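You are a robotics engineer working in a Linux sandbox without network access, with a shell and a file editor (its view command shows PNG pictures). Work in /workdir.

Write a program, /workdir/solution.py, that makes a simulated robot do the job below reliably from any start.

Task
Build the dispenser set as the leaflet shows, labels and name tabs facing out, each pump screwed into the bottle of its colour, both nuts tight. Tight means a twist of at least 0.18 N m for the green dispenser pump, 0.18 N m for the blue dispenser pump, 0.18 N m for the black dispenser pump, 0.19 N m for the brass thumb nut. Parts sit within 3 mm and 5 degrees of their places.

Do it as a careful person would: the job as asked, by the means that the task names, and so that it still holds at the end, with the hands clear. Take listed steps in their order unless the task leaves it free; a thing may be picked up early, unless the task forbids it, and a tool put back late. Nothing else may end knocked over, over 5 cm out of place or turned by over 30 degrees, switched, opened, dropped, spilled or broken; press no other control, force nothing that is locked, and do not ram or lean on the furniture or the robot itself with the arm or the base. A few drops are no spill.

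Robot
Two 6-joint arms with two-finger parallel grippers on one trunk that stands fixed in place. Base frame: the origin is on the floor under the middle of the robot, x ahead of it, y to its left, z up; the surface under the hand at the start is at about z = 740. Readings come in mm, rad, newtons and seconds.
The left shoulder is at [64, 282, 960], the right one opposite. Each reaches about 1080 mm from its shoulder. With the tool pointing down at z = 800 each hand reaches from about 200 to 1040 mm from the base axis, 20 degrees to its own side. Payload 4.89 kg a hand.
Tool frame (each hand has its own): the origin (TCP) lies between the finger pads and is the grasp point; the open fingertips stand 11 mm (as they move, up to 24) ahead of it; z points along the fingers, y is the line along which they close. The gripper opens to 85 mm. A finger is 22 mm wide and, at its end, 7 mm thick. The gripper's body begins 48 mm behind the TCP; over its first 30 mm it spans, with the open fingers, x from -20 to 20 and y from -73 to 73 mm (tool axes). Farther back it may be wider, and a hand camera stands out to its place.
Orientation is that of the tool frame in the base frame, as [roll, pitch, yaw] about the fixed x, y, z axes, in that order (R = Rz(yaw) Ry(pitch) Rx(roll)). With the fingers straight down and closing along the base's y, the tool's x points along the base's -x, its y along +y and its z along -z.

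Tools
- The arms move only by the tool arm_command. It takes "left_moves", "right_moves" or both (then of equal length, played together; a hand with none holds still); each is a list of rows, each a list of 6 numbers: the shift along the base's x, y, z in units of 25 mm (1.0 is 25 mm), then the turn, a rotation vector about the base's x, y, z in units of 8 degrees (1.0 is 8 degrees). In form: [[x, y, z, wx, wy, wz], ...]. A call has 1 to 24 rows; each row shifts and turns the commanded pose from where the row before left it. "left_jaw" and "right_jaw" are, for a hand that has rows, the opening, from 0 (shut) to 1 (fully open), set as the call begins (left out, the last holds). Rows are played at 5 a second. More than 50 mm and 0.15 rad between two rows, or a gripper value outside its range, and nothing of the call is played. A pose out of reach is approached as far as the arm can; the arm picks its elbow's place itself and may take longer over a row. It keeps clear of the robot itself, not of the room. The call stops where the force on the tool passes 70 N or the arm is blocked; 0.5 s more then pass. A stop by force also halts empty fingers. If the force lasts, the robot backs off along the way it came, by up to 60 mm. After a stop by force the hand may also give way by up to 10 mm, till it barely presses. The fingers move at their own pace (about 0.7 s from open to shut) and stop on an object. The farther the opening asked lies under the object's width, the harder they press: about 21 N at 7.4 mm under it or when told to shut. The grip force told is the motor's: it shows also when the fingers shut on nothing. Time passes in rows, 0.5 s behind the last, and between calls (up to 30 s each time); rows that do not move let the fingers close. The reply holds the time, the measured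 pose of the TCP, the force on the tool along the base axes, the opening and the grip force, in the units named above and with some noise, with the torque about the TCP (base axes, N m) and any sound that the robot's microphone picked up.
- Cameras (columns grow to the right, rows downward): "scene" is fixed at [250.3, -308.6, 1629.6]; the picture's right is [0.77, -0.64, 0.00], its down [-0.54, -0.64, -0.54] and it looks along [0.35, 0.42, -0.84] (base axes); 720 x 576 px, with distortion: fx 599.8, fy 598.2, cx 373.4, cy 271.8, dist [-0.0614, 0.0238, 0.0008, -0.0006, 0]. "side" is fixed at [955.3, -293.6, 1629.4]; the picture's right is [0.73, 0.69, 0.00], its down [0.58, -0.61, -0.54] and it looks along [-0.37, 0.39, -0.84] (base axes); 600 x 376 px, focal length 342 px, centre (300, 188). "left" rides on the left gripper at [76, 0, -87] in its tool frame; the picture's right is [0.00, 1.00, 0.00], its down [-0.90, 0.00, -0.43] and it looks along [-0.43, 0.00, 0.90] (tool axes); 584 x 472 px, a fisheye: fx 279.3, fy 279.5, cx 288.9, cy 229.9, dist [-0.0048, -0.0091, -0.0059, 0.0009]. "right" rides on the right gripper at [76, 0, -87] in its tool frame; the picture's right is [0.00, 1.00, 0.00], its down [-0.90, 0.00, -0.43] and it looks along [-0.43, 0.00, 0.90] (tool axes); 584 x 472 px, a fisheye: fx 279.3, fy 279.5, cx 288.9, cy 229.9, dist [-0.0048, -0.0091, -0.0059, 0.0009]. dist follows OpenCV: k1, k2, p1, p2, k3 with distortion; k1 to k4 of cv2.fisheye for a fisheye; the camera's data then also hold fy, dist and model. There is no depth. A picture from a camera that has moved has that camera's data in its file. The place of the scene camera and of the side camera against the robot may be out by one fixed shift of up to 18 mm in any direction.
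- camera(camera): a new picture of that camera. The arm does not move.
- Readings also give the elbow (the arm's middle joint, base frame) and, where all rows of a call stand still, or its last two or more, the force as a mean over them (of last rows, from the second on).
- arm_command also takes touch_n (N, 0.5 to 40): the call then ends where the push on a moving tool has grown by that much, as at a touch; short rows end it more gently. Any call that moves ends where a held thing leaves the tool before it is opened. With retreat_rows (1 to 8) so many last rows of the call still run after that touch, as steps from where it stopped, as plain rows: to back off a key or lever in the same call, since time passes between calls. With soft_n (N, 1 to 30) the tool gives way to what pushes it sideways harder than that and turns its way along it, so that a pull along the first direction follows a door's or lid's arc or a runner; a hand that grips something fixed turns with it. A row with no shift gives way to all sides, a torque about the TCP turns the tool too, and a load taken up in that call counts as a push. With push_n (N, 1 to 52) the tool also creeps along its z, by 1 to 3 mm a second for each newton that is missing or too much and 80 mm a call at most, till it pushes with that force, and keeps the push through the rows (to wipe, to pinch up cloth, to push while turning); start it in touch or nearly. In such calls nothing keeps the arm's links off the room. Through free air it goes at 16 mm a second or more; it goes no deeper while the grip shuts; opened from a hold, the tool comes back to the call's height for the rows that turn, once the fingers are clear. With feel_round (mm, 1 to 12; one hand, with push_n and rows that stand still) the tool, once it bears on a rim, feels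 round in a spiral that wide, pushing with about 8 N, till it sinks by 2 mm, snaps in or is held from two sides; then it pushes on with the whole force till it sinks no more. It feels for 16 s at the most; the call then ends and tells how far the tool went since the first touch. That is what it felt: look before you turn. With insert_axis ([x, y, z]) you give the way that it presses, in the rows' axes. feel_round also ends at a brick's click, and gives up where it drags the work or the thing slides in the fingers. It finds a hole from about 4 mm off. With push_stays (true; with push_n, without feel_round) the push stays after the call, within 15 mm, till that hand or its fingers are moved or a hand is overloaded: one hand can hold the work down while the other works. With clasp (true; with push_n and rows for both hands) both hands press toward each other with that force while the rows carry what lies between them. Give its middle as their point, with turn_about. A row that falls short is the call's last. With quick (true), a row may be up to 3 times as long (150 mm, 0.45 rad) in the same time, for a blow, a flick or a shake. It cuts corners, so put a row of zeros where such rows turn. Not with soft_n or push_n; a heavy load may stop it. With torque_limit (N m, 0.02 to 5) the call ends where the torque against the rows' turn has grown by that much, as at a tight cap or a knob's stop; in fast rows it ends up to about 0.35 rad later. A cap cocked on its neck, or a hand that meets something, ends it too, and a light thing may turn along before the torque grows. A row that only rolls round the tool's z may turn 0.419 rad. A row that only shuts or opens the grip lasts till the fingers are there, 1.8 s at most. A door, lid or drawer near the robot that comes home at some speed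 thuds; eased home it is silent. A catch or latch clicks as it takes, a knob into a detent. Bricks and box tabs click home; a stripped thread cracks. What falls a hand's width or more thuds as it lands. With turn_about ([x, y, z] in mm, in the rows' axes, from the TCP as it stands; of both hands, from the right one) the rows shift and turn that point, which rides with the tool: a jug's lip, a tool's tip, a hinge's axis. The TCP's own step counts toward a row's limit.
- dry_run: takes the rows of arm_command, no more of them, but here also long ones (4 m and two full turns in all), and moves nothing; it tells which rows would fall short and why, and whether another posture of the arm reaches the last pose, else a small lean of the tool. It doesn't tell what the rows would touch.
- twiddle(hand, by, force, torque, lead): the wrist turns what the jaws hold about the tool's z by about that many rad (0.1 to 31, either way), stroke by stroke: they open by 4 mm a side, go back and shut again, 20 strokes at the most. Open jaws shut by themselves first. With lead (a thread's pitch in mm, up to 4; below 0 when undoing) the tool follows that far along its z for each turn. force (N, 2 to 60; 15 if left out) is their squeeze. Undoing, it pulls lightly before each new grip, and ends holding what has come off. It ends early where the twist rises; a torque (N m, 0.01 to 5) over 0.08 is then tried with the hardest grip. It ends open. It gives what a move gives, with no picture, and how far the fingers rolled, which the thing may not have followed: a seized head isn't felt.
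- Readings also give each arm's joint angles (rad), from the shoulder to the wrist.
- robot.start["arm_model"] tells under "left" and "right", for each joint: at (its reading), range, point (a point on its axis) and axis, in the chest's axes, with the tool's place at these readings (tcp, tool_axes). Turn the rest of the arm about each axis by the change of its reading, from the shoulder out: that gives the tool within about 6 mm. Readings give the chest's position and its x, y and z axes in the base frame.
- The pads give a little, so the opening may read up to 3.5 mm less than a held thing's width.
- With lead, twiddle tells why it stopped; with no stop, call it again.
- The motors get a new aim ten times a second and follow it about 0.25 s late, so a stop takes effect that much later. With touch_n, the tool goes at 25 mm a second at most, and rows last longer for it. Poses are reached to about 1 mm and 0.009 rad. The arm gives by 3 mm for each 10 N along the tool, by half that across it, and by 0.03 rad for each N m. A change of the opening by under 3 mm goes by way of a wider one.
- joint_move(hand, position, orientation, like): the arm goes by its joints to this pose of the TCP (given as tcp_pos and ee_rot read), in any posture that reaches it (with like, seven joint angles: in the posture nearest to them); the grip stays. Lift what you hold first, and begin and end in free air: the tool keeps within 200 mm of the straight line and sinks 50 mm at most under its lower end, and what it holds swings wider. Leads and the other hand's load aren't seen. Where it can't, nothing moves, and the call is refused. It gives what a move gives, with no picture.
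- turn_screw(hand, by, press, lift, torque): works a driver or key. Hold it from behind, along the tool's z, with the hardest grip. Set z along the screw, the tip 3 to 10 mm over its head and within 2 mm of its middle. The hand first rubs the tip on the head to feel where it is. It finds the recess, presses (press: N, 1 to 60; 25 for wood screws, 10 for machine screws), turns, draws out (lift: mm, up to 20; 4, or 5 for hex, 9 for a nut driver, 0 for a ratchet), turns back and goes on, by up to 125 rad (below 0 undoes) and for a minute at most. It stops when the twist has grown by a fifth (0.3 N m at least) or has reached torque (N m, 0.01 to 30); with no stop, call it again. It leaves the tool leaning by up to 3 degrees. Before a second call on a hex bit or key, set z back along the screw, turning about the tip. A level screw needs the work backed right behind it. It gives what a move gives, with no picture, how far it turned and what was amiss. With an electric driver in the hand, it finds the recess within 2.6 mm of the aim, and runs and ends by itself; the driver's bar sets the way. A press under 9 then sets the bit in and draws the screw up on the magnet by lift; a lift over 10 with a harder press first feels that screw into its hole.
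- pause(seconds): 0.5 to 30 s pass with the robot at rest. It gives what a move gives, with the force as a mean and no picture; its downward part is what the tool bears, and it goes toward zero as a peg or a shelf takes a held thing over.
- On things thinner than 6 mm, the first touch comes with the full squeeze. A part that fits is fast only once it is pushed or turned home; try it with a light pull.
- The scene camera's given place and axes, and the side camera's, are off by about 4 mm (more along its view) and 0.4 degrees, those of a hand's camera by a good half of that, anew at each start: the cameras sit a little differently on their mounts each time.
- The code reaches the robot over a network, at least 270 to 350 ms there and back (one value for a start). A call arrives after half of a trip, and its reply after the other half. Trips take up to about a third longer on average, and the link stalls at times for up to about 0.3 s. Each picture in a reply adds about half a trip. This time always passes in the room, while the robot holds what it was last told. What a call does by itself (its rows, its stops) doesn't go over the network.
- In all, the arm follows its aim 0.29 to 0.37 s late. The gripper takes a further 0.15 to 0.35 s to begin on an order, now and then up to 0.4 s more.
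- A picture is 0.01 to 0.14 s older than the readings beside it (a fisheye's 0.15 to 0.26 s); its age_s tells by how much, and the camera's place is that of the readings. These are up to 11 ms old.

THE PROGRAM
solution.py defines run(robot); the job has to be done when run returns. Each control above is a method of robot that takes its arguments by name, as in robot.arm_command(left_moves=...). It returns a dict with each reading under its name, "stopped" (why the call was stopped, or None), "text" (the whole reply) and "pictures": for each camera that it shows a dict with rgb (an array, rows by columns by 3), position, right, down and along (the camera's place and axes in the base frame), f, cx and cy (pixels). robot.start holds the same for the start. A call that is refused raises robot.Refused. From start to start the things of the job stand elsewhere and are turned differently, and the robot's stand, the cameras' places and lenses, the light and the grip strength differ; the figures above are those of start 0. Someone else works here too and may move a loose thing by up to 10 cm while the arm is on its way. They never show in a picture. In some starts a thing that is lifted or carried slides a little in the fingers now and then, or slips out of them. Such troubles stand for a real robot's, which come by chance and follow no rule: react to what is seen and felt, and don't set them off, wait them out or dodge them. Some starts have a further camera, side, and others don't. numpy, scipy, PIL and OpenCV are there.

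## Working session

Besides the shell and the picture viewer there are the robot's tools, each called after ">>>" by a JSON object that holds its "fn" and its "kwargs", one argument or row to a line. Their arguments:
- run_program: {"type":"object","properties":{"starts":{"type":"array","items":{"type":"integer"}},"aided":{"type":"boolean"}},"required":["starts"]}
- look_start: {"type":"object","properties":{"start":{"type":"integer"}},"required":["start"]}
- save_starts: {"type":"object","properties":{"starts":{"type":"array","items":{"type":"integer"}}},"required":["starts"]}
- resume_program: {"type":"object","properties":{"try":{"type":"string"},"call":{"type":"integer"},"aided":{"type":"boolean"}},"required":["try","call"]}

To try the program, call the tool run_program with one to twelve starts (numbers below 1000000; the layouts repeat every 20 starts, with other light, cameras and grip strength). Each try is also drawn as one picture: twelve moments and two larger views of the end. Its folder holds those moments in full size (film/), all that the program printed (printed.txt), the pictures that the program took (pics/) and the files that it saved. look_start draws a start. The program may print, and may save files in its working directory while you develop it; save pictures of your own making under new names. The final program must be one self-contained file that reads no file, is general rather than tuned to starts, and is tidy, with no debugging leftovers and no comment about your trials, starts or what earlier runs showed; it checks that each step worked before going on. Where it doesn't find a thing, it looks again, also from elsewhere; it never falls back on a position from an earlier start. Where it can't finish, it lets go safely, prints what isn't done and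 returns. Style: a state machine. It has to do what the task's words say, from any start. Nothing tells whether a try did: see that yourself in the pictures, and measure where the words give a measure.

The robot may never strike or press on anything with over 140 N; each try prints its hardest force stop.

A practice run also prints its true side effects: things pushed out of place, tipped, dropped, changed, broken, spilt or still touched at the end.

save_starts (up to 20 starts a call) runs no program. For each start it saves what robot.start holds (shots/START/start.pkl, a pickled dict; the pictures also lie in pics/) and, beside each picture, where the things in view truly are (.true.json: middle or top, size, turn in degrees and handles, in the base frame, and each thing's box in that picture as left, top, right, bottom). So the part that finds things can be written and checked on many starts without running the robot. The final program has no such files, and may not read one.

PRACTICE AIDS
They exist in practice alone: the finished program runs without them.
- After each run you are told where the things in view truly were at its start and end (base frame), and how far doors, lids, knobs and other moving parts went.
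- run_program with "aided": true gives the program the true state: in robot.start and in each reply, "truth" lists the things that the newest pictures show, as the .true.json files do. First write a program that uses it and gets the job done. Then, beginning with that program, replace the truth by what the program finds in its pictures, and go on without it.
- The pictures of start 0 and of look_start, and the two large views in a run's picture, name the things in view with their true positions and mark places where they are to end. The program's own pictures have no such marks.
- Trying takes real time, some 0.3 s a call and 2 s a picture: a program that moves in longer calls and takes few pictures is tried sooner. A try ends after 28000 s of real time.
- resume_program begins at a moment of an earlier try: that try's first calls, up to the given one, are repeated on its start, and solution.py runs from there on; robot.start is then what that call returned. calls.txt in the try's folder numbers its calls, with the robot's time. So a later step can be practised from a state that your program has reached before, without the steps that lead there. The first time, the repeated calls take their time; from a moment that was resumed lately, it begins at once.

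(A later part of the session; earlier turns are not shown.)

>>> {"fn": "run_program", "kwargs": {
  "starts": [102,103,104,105,107,108,109,110,112,114,117,118],
  "aided": true
}}

```text
start 102: the simulator could not run this start; take another

start 103: the program ran to its end; ended at 220 s after 117 calls; force stops 0; side effects: none; picture: runs/011_start103/film.png
truly, at the start (base frame, mm): body wash bottle middle [613.0, 441.0, 804.0], turned -28.0 degrees; green name tab middle [575.0, 301.0, 759.0], turned -86.0 degrees; conditioner bottle middle [832.0, 434.0, 804.0], turned -37.0 degrees; blue name tab middle [614.0, 304.0, 759.0], turned -86.0 degrees; lotion bottle middle [737.0, 445.0, 804.0], turned 17.0 degrees; black name tab middle [535.0, 299.0, 759.0], turned -86.0 degrees; locking bar middle [644.0, 87.0, 756.0], turned -90.0 degrees; drip trough middle [563.0, 78.0, 748.0], turned -90.0 degrees; green dispenser pump middle [793.0, -164.0, 811.0], turned -90.0 degrees; blue dispenser pump middle [653.0, -165.0, 811.0], turned -90.0 degrees; black dispenser pump middle [723.0, -165.0, 811.0], turned -90.0 degrees; brass thumb nut middle [525.0, -171.0, 747.0], turned -2.0 degrees; brass thumb nut middle [544.0, -72.0, 747.0], turned 74.0 degrees; blue dispenser pump head middle [653.0, -171.0, 896.0], slid to -0.0 (shut 0.0, open 11.0); black dispenser pump head middle [723.0, -170.0, 896.0], slid to -0.0 (shut 0.0, open 11.0); tab block middle [575.0, 301.0, 747.0], turned -86.0 degrees
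truly, at the end (base frame, mm): body wash bottle middle [613.0, 441.0, 804.0], turned -28.0 degrees; green name tab middle [575.0, 301.0, 759.0], turned -86.0 degrees; conditioner bottle middle [832.0, 434.0, 804.0], turned -37.0 degrees; blue name tab middle [614.0, 304.0, 759.0], turned -86.0 degrees; lotion bottle middle [737.0, 445.0, 804.0], turned 17.0 degrees; black name tab middle [535.0, 299.0, 759.0], turned -86.0 degrees; locking bar middle [644.0, 87.0, 756.0], turned -90.0 degrees; drip trough middle [563.0, 78.0, 748.0], turned -90.0 degrees; green dispenser pump middle [793.0, -164.0, 811.0], turned -90.0 degrees; blue dispenser pump middle [653.0, -165.0, 811.0], turned -90.0 degrees; black dispenser pump middle [723.0, -165.0, 811.0], turned -90.0 degrees; brass thumb nut middle [525.0, -171.0, 747.0], turned -2.0 degrees; brass thumb nut middle [544.0, -72.0, 747.0], turned 74.0 degrees; dispenser stand middle [755.0, 100.0, 805.0], turned -90.0 degrees; bar rest middle [644.0, 87.0, 747.0], turned -90.0 degrees; leaflet middle [963.0, -8.0, 873.0], turned -91.0 degrees
truly, parts that move: blue dispenser pump head slides from 0 (shut) to 11 (open) mm: -0 at the start, -0 to -0 on the way, -0 at the end; black dispenser pump head slides from 0 (shut) to 11 (open) mm: -0 at the start, -0 to -0 on the way, -0 at the end; green dispenser pump head slides from 0 (shut) to 11 (open) mm: -0 at the start, -0 to -0 on the way, -0 at the end
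PICK: the right hand has no clear way
PICK: the right hand has no clear way
FIND: the right hand has no clear way
FIND: the right hand has no clear way
FIND: the right hand has no clear way
Traceback (most recent call last):
  File "solution.py", line 5, in run
    try: j.run()
         ~~~~~^^
  File "/workdir/src/80_job.py", line 44, in run
    self.finish()
    ~~~~~~~~~~~^^
  File "/workdir/src/80_job.py", line 265, in finish
    self.travel(self.arm.parking)
    ~~~~~~~~~~~^^^^^^^^^^^^^^^^^^
  File "/workdir/src/80_job.py", line 64, in travel
    route = self.bench.route(arm, target, hand, self.bench.solids(without=load), lowest)
  File "/workdir/src/60_bench.py", line 69, in route
    raise Setback(f"the {arm.side} hand has no clear way")
core.Setback: the right hand has no clear way

start 104: the program ran to its end; ended at 836 s after 409 calls; force stops 0; side effects: none; picture: runs/011_start104/film.png
truly, at the start (base frame, mm): body wash bottle middle [666.0, 340.0, 804.0], turned 13.0 degrees; green name tab middle [547.0, 351.0, 759.0], turned -76.0 degrees; conditioner bottle middle [753.0, 424.0, 804.0], turned -57.0 degrees; blue name tab middle [585.0, 361.0, 759.0], turned -76.0 degrees; lotion bottle middle [420.0, 447.0, 804.0], turned -22.0 degrees; black name tab middle [508.0, 341.0, 759.0], turned -76.0 degrees; locking bar middle [515.0, 91.0, 756.0], turned -82.0 degrees; drip trough middle [413.0, 132.0, 748.0], turned -95.0 degrees; green dispenser pump middle [652.0, -158.0, 811.0], turned -92.0 degrees; blue dispenser pump middle [512.0, -152.0, 811.0], turned -92.0 degrees; black dispenser pump middle [582.0, -155.0, 811.0], turned -92.0 degrees; brass thumb nut middle [424.0, -52.0, 747.0], turned 116.0 degrees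; brass thumb nut middle [395.0, -112.0, 747.0], turned 2.0 degrees; black dispenser pump head middle [582.0, -160.0, 896.0], slid to -0.0 (shut 0.0, open 11.0); blue dispenser pump head middle [512.0, -157.0, 896.0], slid to -0.0 (shut 0.0, open 11.0); green dispenser pump head middle [652.0, -163.0, 896.0], slid to -0.0 (shut 0.0, open 11.0)
truly, at the end (base frame, mm): body wash bottle middle [685.0, 172.0, 810.0], turned -89.0 degrees; green name tab middle [606.0, 171.0, 776.0], turned -90.0 degrees; conditioner bottle middle [684.0, 99.0, 810.0], turned -90.0 degrees; blue name tab middle [607.0, 101.0, 776.0], turned -90.0 degrees; lotion bottle middle [684.0, 29.0, 810.0], turned -89.0 degrees; black name tab middle [607.0, 27.0, 776.0], turned -89.0 degrees; locking bar middle [684.0, 99.0, 856.0], turned -90.0 degrees; drip trough middle [638.0, 100.0, 774.0], turned -90.0 degrees; green dispenser pump middle [685.0, 172.0, 822.0], turned 84.0 degrees; blue dispenser pump middle [684.0, 99.0, 822.0], turned 84.0 degrees; black dispenser pump middle [684.0, 29.0, 822.0], turned 83.0 degrees; brass thumb nut middle [685.0, 228.0, 871.0], turned 148.0 degrees; brass thumb nut middle [685.0, -28.0, 871.0], turned -3.0 degrees; card reader middle [445.0, 610.0, 747.0], turned -94.0 degrees; grid frame middle [465.0, -555.0, 754.0], turned -90.0 degrees; frame rest middle [465.0, -555.0, 746.0], turned -90.0 degrees
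truly, parts that move: black dispenser pump head slides from 0 (shut) to 11 (open) mm: -0 at the start, -0 to -0 on the way, -0 at the end; blue dispenser pump head slides from 0 (shut) to 11 (open) mm: -0 at the start, -0 to -0 on the way, -0 at the end; green dispenser pump head slides from 0 (shut) to 11 (open) mm: -0 at the start, -0 to -0 on the way, -0 at the end

start 105: the program ran to its end; ended at 852 s after 395 calls; force stops 0; side effects: none; picture: runs/011_start105/film.png
truly, at the start (base frame, mm): body wash bottle middle [708.0, 249.0, 804.0], turned 3.0 degrees; green name tab middle [485.0, 265.0, 759.0], turned -90.0 degrees; conditioner bottle middle [744.0, 339.0, 804.0], turned -155.0 degrees; blue name tab middle [525.0, 265.0, 759.0], turned -90.0 degrees; lotion bottle middle [593.0, 291.0, 804.0], turned -109.0 degrees; black name tab middle [445.0, 265.0, 759.0], turned -90.0 degrees; locking bar middle [535.0, 43.0, 756.0], turned -92.0 degrees; drip trough middle [399.0, 103.0, 748.0], turned 87.0 degrees; green dispenser pump middle [604.0, -305.0, 811.0], turned -97.0 degrees; blue dispenser pump middle [466.0, -287.0, 811.0], turned -97.0 degrees; black dispenser pump middle [535.0, -296.0, 811.0], turned -97.0 degrees; brass thumb nut middle [440.0, -115.0, 747.0], turned 53.0 degrees; brass thumb nut middle [529.0, -136.0, 747.0], turned 116.0 degrees; black dispenser pump head middle [534.0, -301.0, 896.0], slid to -0.0 (shut 0.0, open 11.0); blue dispenser pump head middle [465.0, -292.0, 896.0], slid to -0.0 (shut 0.0, open 11.0); green dispenser pump head middle [604.0, -310.0, 896.0], slid to -0.0 (shut 0.0, open 11.0)
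truly, at the end (base frame, mm): body wash bottle middle [685.0, 121.0, 810.0], turned -89.0 degrees; green name tab middle [606.0, 122.0, 776.0], turned -90.0 degrees; conditioner bottle middle [685.0, 51.0, 810.0], turned -90.0 degrees; blue name tab middle [607.0, 50.0, 776.0], turned -90.0 degrees; lotion bottle middle [685.0, -22.0, 810.0], turned -90.0 degrees; black name tab middle [607.0, -22.0, 776.0], turned -90.0 degrees; locking bar middle [684.0, 51.0, 856.0], turned -90.0 degrees; drip trough middle [638.0, 49.0, 774.0], turned 90.0 degrees; green dispenser pump middle [685.0, 121.0, 822.0], turned 84.0 degrees; blue dispenser pump middle [685.0, 51.0, 822.0], turned 84.0 degrees; black dispenser pump middle [685.0, -22.0, 822.0], turned 84.0 degrees; brass thumb nut middle [685.0, 178.0, 871.0], turned 93.0 degrees; brass thumb nut middle [685.0, -78.0, 871.0], turned 122.0 degrees; grid frame middle [465.0, -605.0, 754.0], turned -90.0 degrees; card reader middle [445.0, 560.0, 747.0], turned -94.0 degrees; frame rest middle [465.0, -605.0, 746.0], turned -90.0 degrees
truly, parts that move: black dispenser pump head slides from 0 (shut) to 11 (open) mm: -0 at the start, -0 to -0 on the way, -0 at the end; blue dispenser pump head slides from 0 (shut) to 11 (open) mm: -0 at the start, -0 to -0 on the way, -0 at the end; green dispenser pump head slides from 0 (shut) to 11 (open) mm: -0 at the start, -0 to -0 on the way, -0 at the end

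start 107: the program ran to its end; ended at 62 s after 34 calls; force stops 0; side effects: none; picture: runs/011_start107/film.png
truly, at the start (base frame, mm): body wash bottle middle [740.0, 246.0, 804.0], turned -8.0 degrees; green name tab middle [557.0, 123.0, 759.0], turned -95.0 degrees; conditioner bottle middle [647.0, 218.0, 804.0], turned 74.0 degrees; blue name tab middle [597.0, 120.0, 759.0], turned -95.0 degrees; lotion bottle middle [899.0, 260.0, 804.0], turned -154.0 degrees; black name tab middle [517.0, 126.0, 759.0], turned -95.0 degrees; locking bar middle [642.0, -90.0, 756.0], turned -92.0 degrees; drip trough middle [532.0, -99.0, 748.0], turned 98.0 degrees; green dispenser pump middle [838.0, -373.0, 811.0], turned -90.0 degrees; blue dispenser pump middle [698.0, -375.0, 811.0], turned -90.0 degrees; black dispenser pump middle [768.0, -374.0, 811.0], turned -90.0 degrees; brass thumb nut middle [649.0, -490.0, 747.0], turned 63.0 degrees; brass thumb nut middle [751.0, -480.0, 747.0], turned -153.0 degrees; blue dispenser pump head middle [698.0, -380.0, 896.0], slid to -0.0 (shut 0.0, open 11.0); black dispenser pump head middle [768.0, -379.0, 896.0], slid to -0.0 (shut 0.0, open 11.0); green dispenser pump head middle [838.0, -379.0, 896.0], slid to -0.0 (shut 0.0, open 11.0)
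truly, at the end (base frame, mm): body wash bottle middle [740.0, 246.0, 804.0], turned -8.0 degrees; green name tab middle [557.0, 123.0, 759.0], turned -95.0 degrees; conditioner bottle middle [647.0, 218.0, 804.0], turned 74.0 degrees; blue name tab middle [597.0, 120.0, 759.0], turned -95.0 degrees; lotion bottle middle [899.0, 260.0, 804.0], turned -154.0 degrees; black name tab middle [517.0, 126.0, 759.0], turned -95.0 degrees; locking bar middle [642.0, -90.0, 756.0], turned -92.0 degrees; drip trough middle [532.0, -99.0, 748.0], turned 98.0 degrees; green dispenser pump middle [838.0, -373.0, 811.0], turned -90.0 degrees; blue dispenser pump middle [698.0, -375.0, 811.0], turned -90.0 degrees; black dispenser pump middle [768.0, -374.0, 811.0], turned -90.0 degrees; brass thumb nut middle [649.0, -490.0, 747.0], turned 63.0 degrees; brass thumb nut middle [751.0, -480.0, 747.0], turned -153.0 degrees; dispenser stand middle [755.0, -100.0, 805.0], turned -90.0 degrees; bar rest middle [642.0, -90.0, 747.0], turned -92.0 degrees; leaflet middle [972.0, -99.0, 873.0], turned -90.0 degrees
truly, parts that move: blue dispenser pump head slides from 0 (shut) to 11 (open) mm: -0 at the start, -0 to -0 on the way, -0 at the end; black dispenser pump head slides from 0 (shut) to 11 (open) mm: -0 at the start, -0 to -0 on the way, -0 at the end; green dispenser pump head slides from 0 (shut) to 11 (open) mm: -0 at the start, -0 to -0 on the way, -0 at the end
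SURVEY: the left hand has no clear way
Traceback (most recent call last):
  File "solution.py", line 5, in run
    try: j.run()
         ~~~~~^^
  File "/workdir/src/80_job.py", line 40, in run
    state = self.step(state)
  File "/workdir/dev/aid.py", line 21, in step
    try: return super().step(state)
                ~~~~~~~~~~~~^^^^^^^
  File "/workdir/src/80_job.py", line 47, in step
    return getattr(self, state.name.lower())()
           ~~~~~~~~~~~~~~~~~~~~~~~~~~~~~~~~~^^
  File "/workdir/dev/aid.py", line 97, in recover
    s.part.setbacks+=1; s.arm.look(); s.tell('recover')
    ^^^^^^^^^^^^^^^
AttributeError: 'NoneType' object has no attribute 'setbacks'

start 108: the program ran to its end; ended at 64 s after 34 calls; force stops 0; side effects: none; picture: runs/011_start108/film.png
truly, at the start (base frame, mm): body wash bottle middle [810.0, 113.0, 804.0], turned -93.0 degrees; green name tab middle [698.0, 193.0, 759.0], turned -96.0 degrees; conditioner bottle middle [790.0, 285.0, 804.0], turned -71.0 degrees; blue name tab middle [738.0, 189.0, 759.0], turned -96.0 degrees; lotion bottle middle [697.0, 100.0, 804.0], turned -11.0 degrees; black name tab middle [658.0, 197.0, 759.0], turned -96.0 degrees; locking bar middle [636.0, -86.0, 756.0], turned -86.0 degrees; drip trough middle [550.0, -31.0, 748.0], turned -94.0 degrees; green dispenser pump middle [783.0, -360.0, 811.0], turned -91.0 degrees; blue dispenser pump middle [643.0, -357.0, 811.0], turned -91.0 degrees; black dispenser pump middle [713.0, -359.0, 811.0], turned -91.0 degrees; brass thumb nut middle [482.0, -85.0, 747.0], turned 55.0 degrees; brass thumb nut middle [687.0, -469.0, 747.0], turned -159.0 degrees; blue dispenser pump head middle [643.0, -363.0, 896.0],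 slid to -0.0 (shut 0.0, open 11.0); black dispenser pump head middle [713.0, -364.0, 896.0], slid to -0.0 (shut 0.0, open 11.0); green dispenser pump head middle [783.0, -365.0, 896.0], slid to -0.0 (shut 0.0, open 11.0)
truly, at the end (base frame, mm): body wash bottle middle [810.0, 113.0, 804.0], turned -93.0 degrees; green name tab middle [698.0, 193.0, 759.0], turned -96.0 degrees; conditioner bottle middle [790.0, 285.0, 804.0], turned -71.0 degrees; blue name tab middle [738.0, 189.0, 759.0], turned -96.0 degrees; lotion bottle middle [697.0, 100.0, 804.0], turned -11.0 degrees; black name tab middle [658.0, 197.0, 759.0], turned -96.0 degrees; locking bar middle [636.0, -86.0, 756.0], turned -86.0 degrees; drip trough middle [550.0, -31.0, 748.0], turned -94.0 degrees; green dispenser pump middle [783.0, -360.0, 811.0], turned -91.0 degrees; blue dispenser pump middle [643.0, -357.0, 811.0], turned -91.0 degrees; black dispenser pump middle [713.0, -359.0, 811.0], turned -91.0 degrees; brass thumb nut middle [482.0, -85.0, 747.0], turned 55.0 degrees; brass thumb nut middle [687.0, -469.0, 747.0], turned -159.0 degrees; dispenser stand middle [755.0, -100.0, 805.0], turned -90.0 degrees; bar rest middle [636.0, -86.0, 747.0], turned -86.0 degrees; leaflet middle [968.0, -147.0, 873.0], turned -92.0 degrees
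truly, parts that move: blue dispenser pump head slides from 0 (shut) to 11 (open) mm: -0 at the start, -0 to -0 on the way, -0 at the end; black dispenser pump head slides from 0 (shut) to 11 (open) mm: -0 at the start, -0 to -0 on the way, -0 at the end; green dispenser pump head slides from 0 (shut) to 11 (open) mm: -0 at the start, -0 to -0 on the way, -0 at the end
SURVEY: the left hand has no clear way
Traceback (most recent call last):
  File "solution.py", line 5, in run
    try: j.run()
         ~~~~~^^
  File "/workdir/src/80_job.py", line 40, in run
    state = self.step(state)
  File "/workdir/dev/aid.py", line 21, in step
    try: return super().step(state)
                ~~~~~~~~~~~~^^^^^^^
  File "/workdir/src/80_job.py", line 47, in step
    return getattr(self, state.name.lower())()
           ~~~~~~~~~~~~~~~~~~~~~~~~~~~~~~~~~^^
  File "/workdir/dev/aid.py", line 97, in recover
    s.part.setbacks+=1; s.arm.look(); s.tell('recover')
    ^^^^^^^^^^^^^^^
AttributeError: 'NoneType' object has no attribute 'setbacks'

start 109: the program ran to its end; ended at 917 s after 464 calls; force stops 0; side effects: none; picture: runs/011_start109/film.png
truly, at the start (base frame, mm): body wash bottle middle [661.0, 370.0, 804.0], turned -1.0 degrees; green name tab middle [395.0, 252.0, 759.0], turned -95.0 degrees; conditioner bottle middle [534.0, 359.0, 804.0], turned -172.0 degrees; blue name tab middle [435.0, 248.0, 759.0], turned -95.0 degrees; lotion bottle middle [622.0, 275.0, 804.0], turned 107.0 degrees; black name tab middle [355.0, 256.0, 759.0], turned -95.0 degrees; locking bar middle [465.0, 44.0, 756.0], turned -88.0 degrees; drip trough middle [360.0, 40.0, 748.0], turned -88.0 degrees; green dispenser pump middle [619.0, -228.0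, 811.0], turned -87.0 degrees; blue dispenser pump middle [479.0, -236.0, 811.0], turned -87.0 degrees; black dispenser pump middle [549.0, -232.0, 811.0], turned -87.0 degrees; brass thumb nut middle [566.0, -132.0, 747.0], turned 177.0 degrees; brass thumb nut middle [463.0, -147.0, 747.0], turned 78.0 degrees; black dispenser pump head middle [549.0, -237.0, 896.0], slid to -0.0 (shut 0.0, open 11.0); blue dispenser pump head middle [480.0, -241.0, 896.0], slid to -0.0 (shut 0.0, open 11.0); green dispenser pump head middle [619.0, -234.0, 896.0], slid to -0.0 (shut 0.0, open 11.0)
truly, at the end (base frame, mm): body wash bottle middle [635.0, 123.0, 810.0], turned -88.0 degrees; green name tab middle [556.0, 122.0, 776.0], turned -90.0 degrees; conditioner bottle middle [635.0, 49.0, 810.0], turned -90.0 degrees; blue name tab middle [557.0, 50.0, 776.0], turned -91.0 degrees; lotion bottle middle [635.0, -23.0, 810.0], turned -90.0 degrees; black name tab middle [355.0, 256.0, 759.0], turned -95.0 degrees; locking bar middle [635.0, 50.0, 856.0], turned -90.0 degrees; drip trough middle [588.0, 50.0, 774.0], turned -90.0 degrees; green dispenser pump middle [635.0, 123.0, 822.0], turned 83.0 degrees; blue dispenser pump middle [635.0, 49.0, 822.0], turned 84.0 degrees; black dispenser pump middle [635.0, -23.0, 822.0], turned 84.0 degrees; brass thumb nut middle [635.0, -78.0, 871.0], turned 178.0 degrees; brass thumb nut middle [635.0, 178.0, 871.0], turned 111.0 degrees; grid frame middle [415.0, -605.0, 754.0], turned -90.0 degrees; frame rest middle [415.0, -605.0, 746.0], turned -90.0 degrees; card reader middle [395.0, 560.0, 747.0], turned -94.0 degrees
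truly, parts that move: black dispenser pump head slides from 0 (shut) to 11 (open) mm: -0 at the start, -0 to -0 on the way, -0 at the end; blue dispenser pump head slides from 0 (shut) to 11 (open) mm: -0 at the start, -0 to -0 on the way, -0 at the end; green dispenser pump head slides from 0 (shut) to 11 (open) mm: -0 at the start, -0 to -0 on the way, -0 at the end
PICK: the fingers met something over the black name tab
PICK: the fingers met something over the black name tab
PICK: the fingers met something over the blue name tab

start 110: the program ran to its end; ended at 1007 s after 462 calls; force stops 0; side effects: none; picture: runs/011_start110/film.png
truly, at the start (base frame, mm): body wash bottle middle [733.0, 432.0, 804.0], turned -29.0 degrees; green name tab middle [523.0, 296.0, 759.0], turned -88.0 degrees; conditioner bottle middle [834.0, 372.0, 804.0], turned 115.0 degrees; blue name tab middle [563.0, 298.0, 759.0], turned -88.0 degrees; lotion bottle middle [718.0, 244.0, 804.0], turned 75.0 degrees; black name tab middle [483.0, 295.0, 759.0], turned -88.0 degrees; locking bar middle [581.0, -54.0, 756.0], turned -90.0 degrees; drip trough middle [470.0, -3.0, 748.0], turned 87.0 degrees; green dispenser pump middle [813.0, -236.0, 811.0], turned -91.0 degrees; blue dispenser pump middle [673.0, -233.0, 811.0], turned -91.0 degrees; black dispenser pump middle [743.0, -235.0, 811.0], turned -91.0 degrees; brass thumb nut middle [500.0, -277.0, 747.0], turned -11.0 degrees; brass thumb nut middle [449.0, -233.0, 747.0], turned -159.0 degrees; blue dispenser pump head middle [673.0, -238.0, 896.0], slid to -0.0 (shut 0.0, open 11.0); black dispenser pump head middle [743.0, -240.0, 896.0], slid to -0.0 (shut 0.0, open 11.0); green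 dispenser pump head middle [813.0, -241.0, 896.0], slid to -0.0 (shut 0.0, open 11.0)
truly, at the end (base frame, mm): body wash bottle middle [735.0, 122.0, 810.0], turned -87.0 degrees; green name tab middle [657.0, 123.0, 776.0], turned -90.0 degrees; conditioner bottle middle [735.0, 50.0, 810.0], turned -90.0 degrees; blue name tab middle [657.0, 50.0, 776.0], turned -90.0 degrees; lotion bottle middle [736.0, -21.0, 810.0], turned -87.0 degrees; black name tab middle [657.0, -21.0, 776.0], turned -90.0 degrees; locking bar middle [736.0, 50.0, 856.0], turned -90.0 degrees; drip trough middle [688.0, 49.0, 774.0], turned 90.0 degrees; green dispenser pump middle [735.0, 122.0, 822.0], turned 84.0 degrees; blue dispenser pump middle [735.0, 50.0, 822.0], turned 84.0 degrees; black dispenser pump middle [731.0, -21.0, 829.0], turned 85.0 degrees; brass thumb nut middle [735.0, -78.0, 871.0], turned -2.0 degrees; brass thumb nut middle [735.0, 178.0, 871.0], turned -123.0 degrees; card reader middle [495.0, 560.0, 747.0], turned -94.0 degrees; grid frame middle [515.0, -605.0, 754.0], turned -90.0 degrees; frame rest middle [515.0, -605.0, 746.0], turned -90.0 degrees
truly, parts that move: blue dispenser pump head slides from 0 (shut) to 11 (open) mm: -0 at the start, -0 to -0 on the way, -0 at the end; black dispenser pump head slides from 0 (shut) to 11 (open) mm: -0 at the start, -0 to -0 on the way, -0 at the end; green dispenser pump head slides from 0 (shut) to 11 (open) mm: -0 at the start, -0 to -0 on the way, -0 at the end
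PUT_IN: the black pump does not go in

start 112: the program ran to its end; ended at 64 s after 34 calls; force stops 0; side effects: none; picture: runs/011_start112/film.png
truly, at the start (base frame, mm): body wash bottle middle [812.0, 179.0, 804.0], turned 113.0 degrees; green name tab middle [656.0, 162.0, 759.0], turned -97.0 degrees; conditioner bottle middle [828.0, 265.0, 804.0], turned -172.0 degrees; blue name tab middle [696.0, 157.0, 759.0], turned -97.0 degrees; lotion bottle middle [600.0, 290.0, 804.0], turned -99.0 degrees; black name tab middle [616.0, 166.0, 759.0], turned -97.0 degrees; locking bar middle [659.0, -116.0, 756.0], turned -88.0 degrees; drip trough middle [566.0, -35.0, 748.0], turned -95.0 degrees; green dispenser pump middle [842.0, -328.0, 811.0], turned -91.0 degrees; blue dispenser pump middle [702.0, -326.0, 811.0], turned -91.0 degrees; black dispenser pump middle [772.0, -327.0, 811.0], turned -91.0 degrees; brass thumb nut middle [569.0, -193.0, 747.0], turned 52.0 degrees; brass thumb nut middle [755.0, -242.0, 747.0], turned -161.0 degrees; blue dispenser pump head middle [702.0, -331.0, 896.0], slid to -0.0 (shut 0.0, open 11.0); black dispenser pump head middle [772.0, -333.0, 896.0], slid to -0.0 (shut 0.0, open 11.0); tab block middle [656.0, 162.0, 747.0], turned -97.0 degrees
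truly, at the end (base frame, mm): body wash bottle middle [812.0, 179.0, 804.0], turned 113.0 degrees; green name tab middle [656.0, 162.0, 759.0], turned -97.0 degrees; conditioner bottle middle [828.0, 265.0, 804.0], turned -172.0 degrees; blue name tab middle [696.0, 157.0, 759.0], turned -97.0 degrees; lotion bottle middle [600.0, 290.0, 804.0], turned -99.0 degrees; black name tab middle [616.0, 166.0, 759.0], turned -97.0 degrees; locking bar middle [659.0, -116.0, 756.0], turned -88.0 degrees; drip trough middle [566.0, -35.0, 748.0], turned -95.0 degrees; green dispenser pump middle [842.0, -328.0, 811.0], turned -91.0 degrees; blue dispenser pump middle [702.0, -326.0, 811.0], turned -91.0 degrees; black dispenser pump middle [772.0, -327.0, 811.0], turned -91.0 degrees; brass thumb nut middle [569.0, -193.0, 747.0], turned 52.0 degrees; brass thumb nut middle [755.0, -242.0, 747.0], turned -161.0 degrees; dispenser stand middle [805.0, -50.0, 805.0], turned -90.0 degrees; bar rest middle [659.0, -116.0, 747.0], turned -88.0 degrees; leaflet middle [1019.0, 15.0, 873.0], turned -91.0 degrees
truly, parts that move: blue dispenser pump head slides from 0 (shut) to 11 (open) mm: -0 at the start, -0 to -0 on the way, -0 at the end; black dispenser pump head slides from 0 (shut) to 11 (open) mm: -0 at the start, -0 to -0 on the way, -0 at the end
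SURVEY: the left hand has no clear way
Traceback (most recent call last):
  File "solution.py", line 5, in run
    try: j.run()
         ~~~~~^^
  File "/workdir/src/80_job.py", line 40, in run
    state = self.step(state)
  File "/workdir/dev/aid.py", line 21, in step
    try: return super().step(state)
                ~~~~~~~~~~~~^^^^^^^
  File "/workdir/src/80_job.py", line 47, in step
    return getattr(self, state.name.lower())()
           ~~~~~~~~~~~~~~~~~~~~~~~~~~~~~~~~~^^
  File "/workdir/dev/aid.py", line 97, in recover
    s.part.setbacks+=1; s.arm.look(); s.tell('recover')
    ^^^^^^^^^^^^^^^
AttributeError: 'NoneType' object has no attribute 'setbacks'

start 114: the program ran to its end; ended at 862 s after 426 calls; force stops 0; side effects: none; picture: runs/011_start114/film.png
truly, at the start (base frame, mm): body wash bottle middle [723.0, 188.0, 804.0], turned -1.0 degrees; green name tab middle [464.0, 79.0, 759.0], turned -94.0 degrees; conditioner bottle middle [606.0, 221.0, 804.0], turned 111.0 degrees; blue name tab middle [504.0, 77.0, 759.0], turned -94.0 degrees; lotion bottle middle [681.0, 96.0, 804.0], turned -2.0 degrees; black name tab middle [424.0, 82.0, 759.0], turned -94.0 degrees; locking bar middle [473.0, -151.0, 756.0], turned -91.0 degrees; drip trough middle [371.0, -102.0, 748.0], turned -99.0 degrees; green dispenser pump middle [661.0, -380.0, 811.0], turned -90.0 degrees; blue dispenser pump middle [521.0, -379.0, 811.0], turned -90.0 degrees; black dispenser pump middle [591.0, -379.0, 811.0], turned -90.0 degrees; brass thumb nut middle [348.0, -433.0, 747.0], turned 93.0 degrees; brass thumb nut middle [526.0, -507.0, 747.0], turned -162.0 degrees; black dispenser pump head middle [591.0, -385.0, 896.0],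 slid to -0.0 (shut 0.0, open 11.0); blue dispenser pump head middle [521.0, -384.0, 896.0], slid to -0.0 (shut 0.0, open 11.0); green dispenser pump head middle [661.0, -385.0, 896.0], slid to -0.0 (shut 0.0, open 11.0)
truly, at the end (base frame, mm): body wash bottle middle [636.0, -29.0, 810.0], turned -90.0 degrees; green name tab middle [557.0, -28.0, 776.0], turned -90.0 degrees; conditioner bottle middle [636.0, -100.0, 810.0], turned -90.0 degrees; blue name tab middle [558.0, -100.0, 776.0], turned -90.0 degrees; lotion bottle middle [635.0, -173.0, 810.0], turned -90.0 degrees; black name tab middle [558.0, -172.0, 776.0], turned -90.0 degrees; locking bar middle [636.0, -100.0, 856.0], turned -90.0 degrees; drip trough middle [589.0, -100.0, 774.0], turned -90.0 degrees; green dispenser pump middle [636.0, -29.0, 822.0], turned 84.0 degrees; blue dispenser pump middle [636.0, -100.0, 822.0], turned 84.0 degrees; black dispenser pump middle [635.0, -173.0, 822.0], turned 84.0 degrees; brass thumb nut middle [635.0, 28.0, 871.0], turned 142.0 degrees; brass thumb nut middle [635.0, -228.0, 871.0], turned -120.0 degrees; switch module middle [440.0, -580.0, 757.0], turned -87.0 degrees; lock cover middle [410.0, 710.0, 754.0], turned -89.0 degrees; thumb turn middle [505.0, 590.0, 754.0], turned -82.0 degrees
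truly, parts that move: black dispenser pump head slides from 0 (shut) to 11 (open) mm: -0 at the start, -0 to -0 on the way, -0 at the end; blue dispenser pump head slides from 0 (shut) to 11 (open) mm: -0 at the start, -0 to -0 on the way, -0 at the end; green dispenser pump head slides from 0 (shut) to 11 (open) mm: -0 at the start, -0 to -0 on the way, -0 at the end
PUT_IN: the right arm was stopped in row 8 (right hand): the held thing left the tool; the commanded pose is now the measured one

start 117: the program ran to its end; ended at 876 s after 417 calls; force stops 0; side effects: none; picture: runs/011_start117/film.png
truly, at the start (base frame, mm): body wash bottle middle [551.0, 364.0, 804.0], turned 71.0 degrees; green name tab middle [675.0, 305.0, 759.0], turned -103.0 degrees; conditioner bottle middle [833.0, 333.0, 804.0], turned 49.0 degrees; blue name tab middle [714.0, 296.0, 759.0], turned -103.0 degrees; lotion bottle middle [733.0, 437.0, 804.0], turned 160.0 degrees; black name tab middle [636.0, 314.0, 759.0], turned -103.0 degrees; locking bar middle [627.0, 66.0, 756.0], turned -85.0 degrees; drip trough middle [531.0, 61.0, 748.0], turned -80.0 degrees; green dispenser pump middle [772.0, -231.0, 811.0], turned -89.0 degrees; blue dispenser pump middle [633.0, -233.0, 811.0], turned -89.0 degrees; black dispenser pump middle [702.0, -232.0, 811.0], turned -89.0 degrees; brass thumb nut middle [633.0, -330.0, 747.0], turned 33.0 degrees; brass thumb nut middle [627.0, -141.0, 747.0], turned -63.0 degrees; blue dispenser pump head middle [633.0, -239.0, 896.0], slid to -0.0 (shut 0.0, open 11.0); black dispenser pump head middle [703.0, -238.0, 896.0], slid to -0.0 (shut 0.0, open 11.0); green dispenser pump head middle [773.0,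 -236.0, 896.0], slid to -0.0 (shut 0.0, open 11.0)
truly, at the end (base frame, mm): body wash bottle middle [786.0, 122.0, 810.0], turned -89.0 degrees; green name tab middle [707.0, 123.0, 776.0], turned -90.0 degrees; conditioner bottle middle [784.0, 50.0, 810.0], turned -90.0 degrees; blue name tab middle [707.0, 50.0, 776.0], turned -90.0 degrees; lotion bottle middle [784.0, -21.0, 810.0], turned -90.0 degrees; black name tab middle [707.0, -22.0, 776.0], turned -90.0 degrees; locking bar middle [786.0, 50.0, 856.0], turned -90.0 degrees; drip trough middle [738.0, 51.0, 774.0], turned -90.0 degrees; green dispenser pump middle [772.0, -231.0, 811.0], turned -89.0 degrees; blue dispenser pump middle [784.0, 50.0, 822.0], turned 84.0 degrees; black dispenser pump middle [784.0, -21.0, 822.0], turned 84.0 degrees; brass thumb nut middle [785.0, -78.0, 871.0], turned 57.0 degrees; brass thumb nut middle [785.0, 178.0, 871.0], turned -32.0 degrees; card reader middle [545.0, 560.0, 747.0], turned -94.0 degrees; grid frame middle [565.0, -605.0, 754.0], turned -90.0 degrees; frame rest middle [565.0, -605.0, 746.0], turned -90.0 degrees
truly, parts that move: blue dispenser pump head slides from 0 (shut) to 11 (open) mm: -0 at the start, -0 to -0 on the way, -0 at the end; black dispenser pump head slides from 0 (shut) to 11 (open) mm: -0 at the start, -0 to -0 on the way, -0 at the end; green dispenser pump head slides from 0 (shut) to 11 (open) mm: -0 at the start, -0 to -0 on the way, -0 at the end
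PICK: no hand can take the green pump
PICK: no hand can take the green pump

start 118: the program ran to its end; ended at 808 s after 384 calls; force stops 0; side effects: none; picture: runs/011_start118/film.png
truly, at the start (base frame, mm): body wash bottle middle [672.0, 297.0, 804.0], turned 98.0 degrees; green name tab middle [547.0, 360.0, 759.0], turned -104.0 degrees; conditioner bottle middle [732.0, 347.0, 804.0], turned -176.0 degrees; blue name tab middle [586.0, 351.0, 759.0], turned -104.0 degrees; lotion bottle middle [738.0, 454.0, 804.0], turned 95.0 degrees; black name tab middle [509.0, 370.0, 759.0], turned -104.0 degrees; locking bar middle [514.0, 95.0, 756.0], turned -99.0 degrees; drip trough middle [410.0, 97.0, 748.0], turned -89.0 degrees; green dispenser pump middle [685.0, -187.0, 811.0], turned -89.0 degrees; blue dispenser pump middle [545.0, -189.0, 811.0], turned -89.0 degrees; black dispenser pump middle [615.0, -188.0, 811.0], turned -89.0 degrees; brass thumb nut middle [443.0, -188.0, 747.0], turned 179.0 degrees; brass thumb nut middle [508.0, -331.0, 747.0], turned 2.0 degrees; blue dispenser pump head middle [545.0, -194.0, 896.0], slid to -0.0 (shut 0.0, open 11.0); black dispenser pump head middle [615.0, -193.0, 896.0], slid to -0.0 (shut 0.0, open 11.0); green dispenser pump head middle [685.0, -192.0, 896.0], slid to -0.0 (shut 0.0, open 11.0)
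truly, at the end (base frame, mm): body wash bottle middle [685.0, 172.0, 810.0], turned -90.0 degrees; green name tab middle [606.0, 173.0, 776.0], turned -89.0 degrees; conditioner bottle middle [684.0, 100.0, 810.0], turned -90.0 degrees; blue name tab middle [607.0, 100.0, 776.0], turned -90.0 degrees; lotion bottle middle [685.0, 28.0, 810.0], turned -89.0 degrees; black name tab middle [606.0, 29.0, 776.0], turned -90.0 degrees; locking bar middle [685.0, 101.0, 856.0], turned -90.0 degrees; drip trough middle [638.0, 100.0, 774.0], turned -90.0 degrees; green dispenser pump middle [685.0, 172.0, 822.0], turned 84.0 degrees; blue dispenser pump middle [684.0, 100.0, 822.0], turned 84.0 degrees; black dispenser pump middle [685.0, 28.0, 822.0], turned 84.0 degrees; brass thumb nut middle [684.0, 228.0, 871.0], turned -151.0 degrees; brass thumb nut middle [685.0, -28.0, 871.0], turned 34.0 degrees; card reader middle [445.0, 610.0, 747.0], turned -94.0 degrees; grid frame middle [465.0, -555.0, 754.0], turned -90.0 degrees; frame rest middle [465.0, -555.0, 746.0], turned -90.0 degrees
truly, parts that move: blue dispenser pump head slides from 0 (shut) to 11 (open) mm: -0 at the start, -0 to -0 on the way, -0 at the end; black dispenser pump head slides from 0 (shut) to 11 (open) mm: -0 at the start, -0 to -0 on the way, -0 at the end; green dispenser pump head slides from 0 (shut) to 11 (open) mm: -0 at the start, -0 to -0 on the way, -0 at the end
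```

```bash
cd /workdir; ls -l --time-style=+%T runs/011*/log.txt | awk '{printf "%s %s; ",$6,substr($7,15,3)}'; echo; for s in 104 105 109 110 114 117 118; do echo "== $s"; dev/lg 011 $s | grep -E "SETBACK|MOVED|SLID|BASE|SKIP|STATE REV|feel_round" | sed -E 's/arm .*feel_round.*STOP./feel/; s/array//g' | cut -c1-170; done; tail -3 runs/011_start102/log.txt | cut -c1-200
```

```text
16:06:31 102; 14:13:52 103; 14:21:30 104; 14:22:05 105; 14:13:03 107; 14:12:40 108; 14:22:29 109; 14:24:07 110; 14:12:14 112; 14:21:37 114; 14:27:55 117; 14:21:49 118; 
== 104
#63 BASE [685.2,100.3,739.7] yaw 0.0 tilt 0.0 [([-1.23,0.76,-0.71,-0.59,0.16,0.01]),([-1.77,-1.45,-1.27,-0.13,-0.01,-0.11])]
#92 feel it sank and bears again,or is held from two sides
#309 arm l 3 {push_n: 8,feel_round: 3,insert_axis: [0,0,-1]} [686.3,170.7,901.8] [-1.686] w 27.7 g 27.8 F [-0.52,-0.01,7.81] T [0,0.09,0] {the left tool went since the fi
#311 feel it sank and bears again,or is held from two sides
#355 feel it sank and bears again,or is held from two sides
#399 STATE REVIEW green name tab 816.0 564
== 105
#63 BASE [684.7,49.6,739.6] yaw 0.0 tilt 0.0 [([-0.72,-1.28,-1.77,-0.23,-0.07,-0.04]),([ 0.64,0.6 ,-0.94,-0.14,0.08,-0.12])]
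#127 arm l 3 {push_n: 8,feel_round: 3,insert_axis: [0,0,-1]} [686.5,50.2,841.9] [1.592] w 37.4 g 21.9 F [-0.08,0.86,7.19] T [0.03,0.33,-0.03] {the left tool went since th
#269 arm r 3 {push_n: 8,feel_round: 3,insert_axis: [0,0,-1]} [687.5,49.6,902] [-1.688] w 28.1 g 21.5 F [-0.03,0.24,7.7] T [0.1,-0.01,0.03] {the right tool went since the 
#385 STATE REVIEW green name tab 830.1 573
== 109
#63 BASE [635.2,49.8,740] yaw -0.0 tilt 0.0 [([ 2.71,0.88,-3.33,0.13,0.08,-0.1 ]),([-0.83,-2.91,2.08,0.11,0.22,0.13])]
#315 arm r 3 {push_n: 8,feel_round: 3,insert_axis: [0,0,-1]} [637.4,124,893.2] [-1.688] w 27.9 g 25.7 F [-1.07,-0.18,7.61] T [-0.06,0.16,0.05] {the right tool went since 
#348 SETBACK the fingers met something over the black name tab
#366 SETBACK the fingers met something over the black name tab
#389 SKIP black name tab
#394 SETBACK the fingers met something over the blue name tab
#454 STATE REVIEW green name tab 896.7 598
== 110
#63 BASE [735.5,50.4,739.8] yaw 0.0 tilt 0.0 [([ 0.05,0.84,-3.72,-0.08,-0.03,-0.17]),([-2.09,1.2 ,-4.85,0.13,0.11,0.05])]
#266 arm r 3 {push_n: 8,feel_round: 3,insert_axis: [0,0,-1]} [738.1,-21.4,901.7] [-1.682] w 28.1 g 20.9 F [-0.46,-0.19,7.78] T [0.02,0.11,0.04] {the right tool went since
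#268 arm r 3 {push_n: 8,feel_round: 3,insert_axis: [0,0,-1]} [739.8,-21.2,901.2] [-1.684] w 28.6 g 21.1 F [-0.26,-0.45,7.75] T [-0.03,0.1,0.01] {the right tool went since
#270 arm r 3 {push_n: 8,feel_round: 3,insert_axis: [0,0,-1]} [738,-20.7,900.8] [-1.651] w 28.6 g 20.5 F [-0.81,-0.26,7.79] T [-0.06,0.05,0] {the right tool went since the
#270 SETBACK the black pump does not go in
#293 SKIP black pump
#342 arm r 3 {push_n: 8,feel_round: 3,insert_axis: [0,0,-1]} [738.2,117.5,901.8] [-1.679] w 28.2 g 20.7 F [-0.39,0.11,7.86] T [0.11,0.13,0.02] {the right tool went since 
#344 arm r 3 {push_n: 8,feel_round: 3,insert_axis: [0,0,-1]} [737.1,120.4,893.7] [-1.665] w 28.2 g 20.9 F [-1.23,0.07,7.74] T [-0.11,0.05,-0.04] {the right tool went sinc
#367 feel it sank and bears again,or is held from two sides
#397 feel it sank and bears again,or is held from two sides
#448 feel it sank and bears again,or is held from two sides
#452 STATE REVIEW green name tab 986.3 747
== 114
#64 BASE [635.5,-100.1,739.5] yaw 0.0 tilt 0.0 [([-1.18,-1.17,-0.13,0.07,0.04,0.06]),([-0.84,0.43,-0.17,-0.03,-0.03,0.06])]
#177 SETBACK the right arm was STOP8 the held thing left the tool
#270 SLID black pump [634.6,-170.9,996.2] yaw 84.1 tilt 0.3 [634,-171,999] yaw 84.0 tilt 0.0 1
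#415 STATE REVIEW green name tab 839.3 574
== 117
#63 BASE [785.4,50.3,739.8] yaw -0.0 tilt 0.0 [([-0.59,-0.94,3.24,-0.12,0.06,0. ]),([-0.29,3.46,1.33,-0.08,-0.03,-0.12])]
#165 arm l 3 {push_n: 8,feel_round: 3,insert_axis: [0,0,-1]} [781.2,118.3,842.9] [1.592] w 37.8 g 23.1 F [-0.57,-0.29,6.04] T [-0.1,-0.5,-0.01] {the left tool went since 
#189 feel it sank and bears again,or is held from two sides
#283 SETBACK no hand can take the green pump
#296 SETBACK no hand can take the green pump
#319 SKIP green pump
#338 feel it sank and bears again,or is held from two sides
#406 STATE REVIEW green name tab 854.6 975
== 118
#63 BASE [684.9,100.4,739.5] yaw -0.0 tilt 0.0 [([ 2.34,-0.44,0.02,0.09,-0.06,0.01]),([ 1.74,0.93,0.9 ,0.12,-0.05,-0.03])]
#313 feel it sank and bears again,or is held from two sides
#370 arm l 3 {push_n: 8,feel_round: 3,insert_axis: [0,0,-1]} [600,172.6,795.9] [-3.121] w 54.0 g 37.6 F [-0.43,-0.6,6.87] T [0.02,0.02,0.06] {the left tool went since the
#374 STATE REVIEW green name tab 787.4 560
#225 STATE RECOVER right nut 481.7 6877
#225 TRUTH  brass thumb nut [616.0, -234.0, 747.0] 153.0 0 [740.0, 754.0]
#225 TRUTH  brass thumb nut [614.0, -407.0, 747.0] 84.0 0 [740.0, 754.0]
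```

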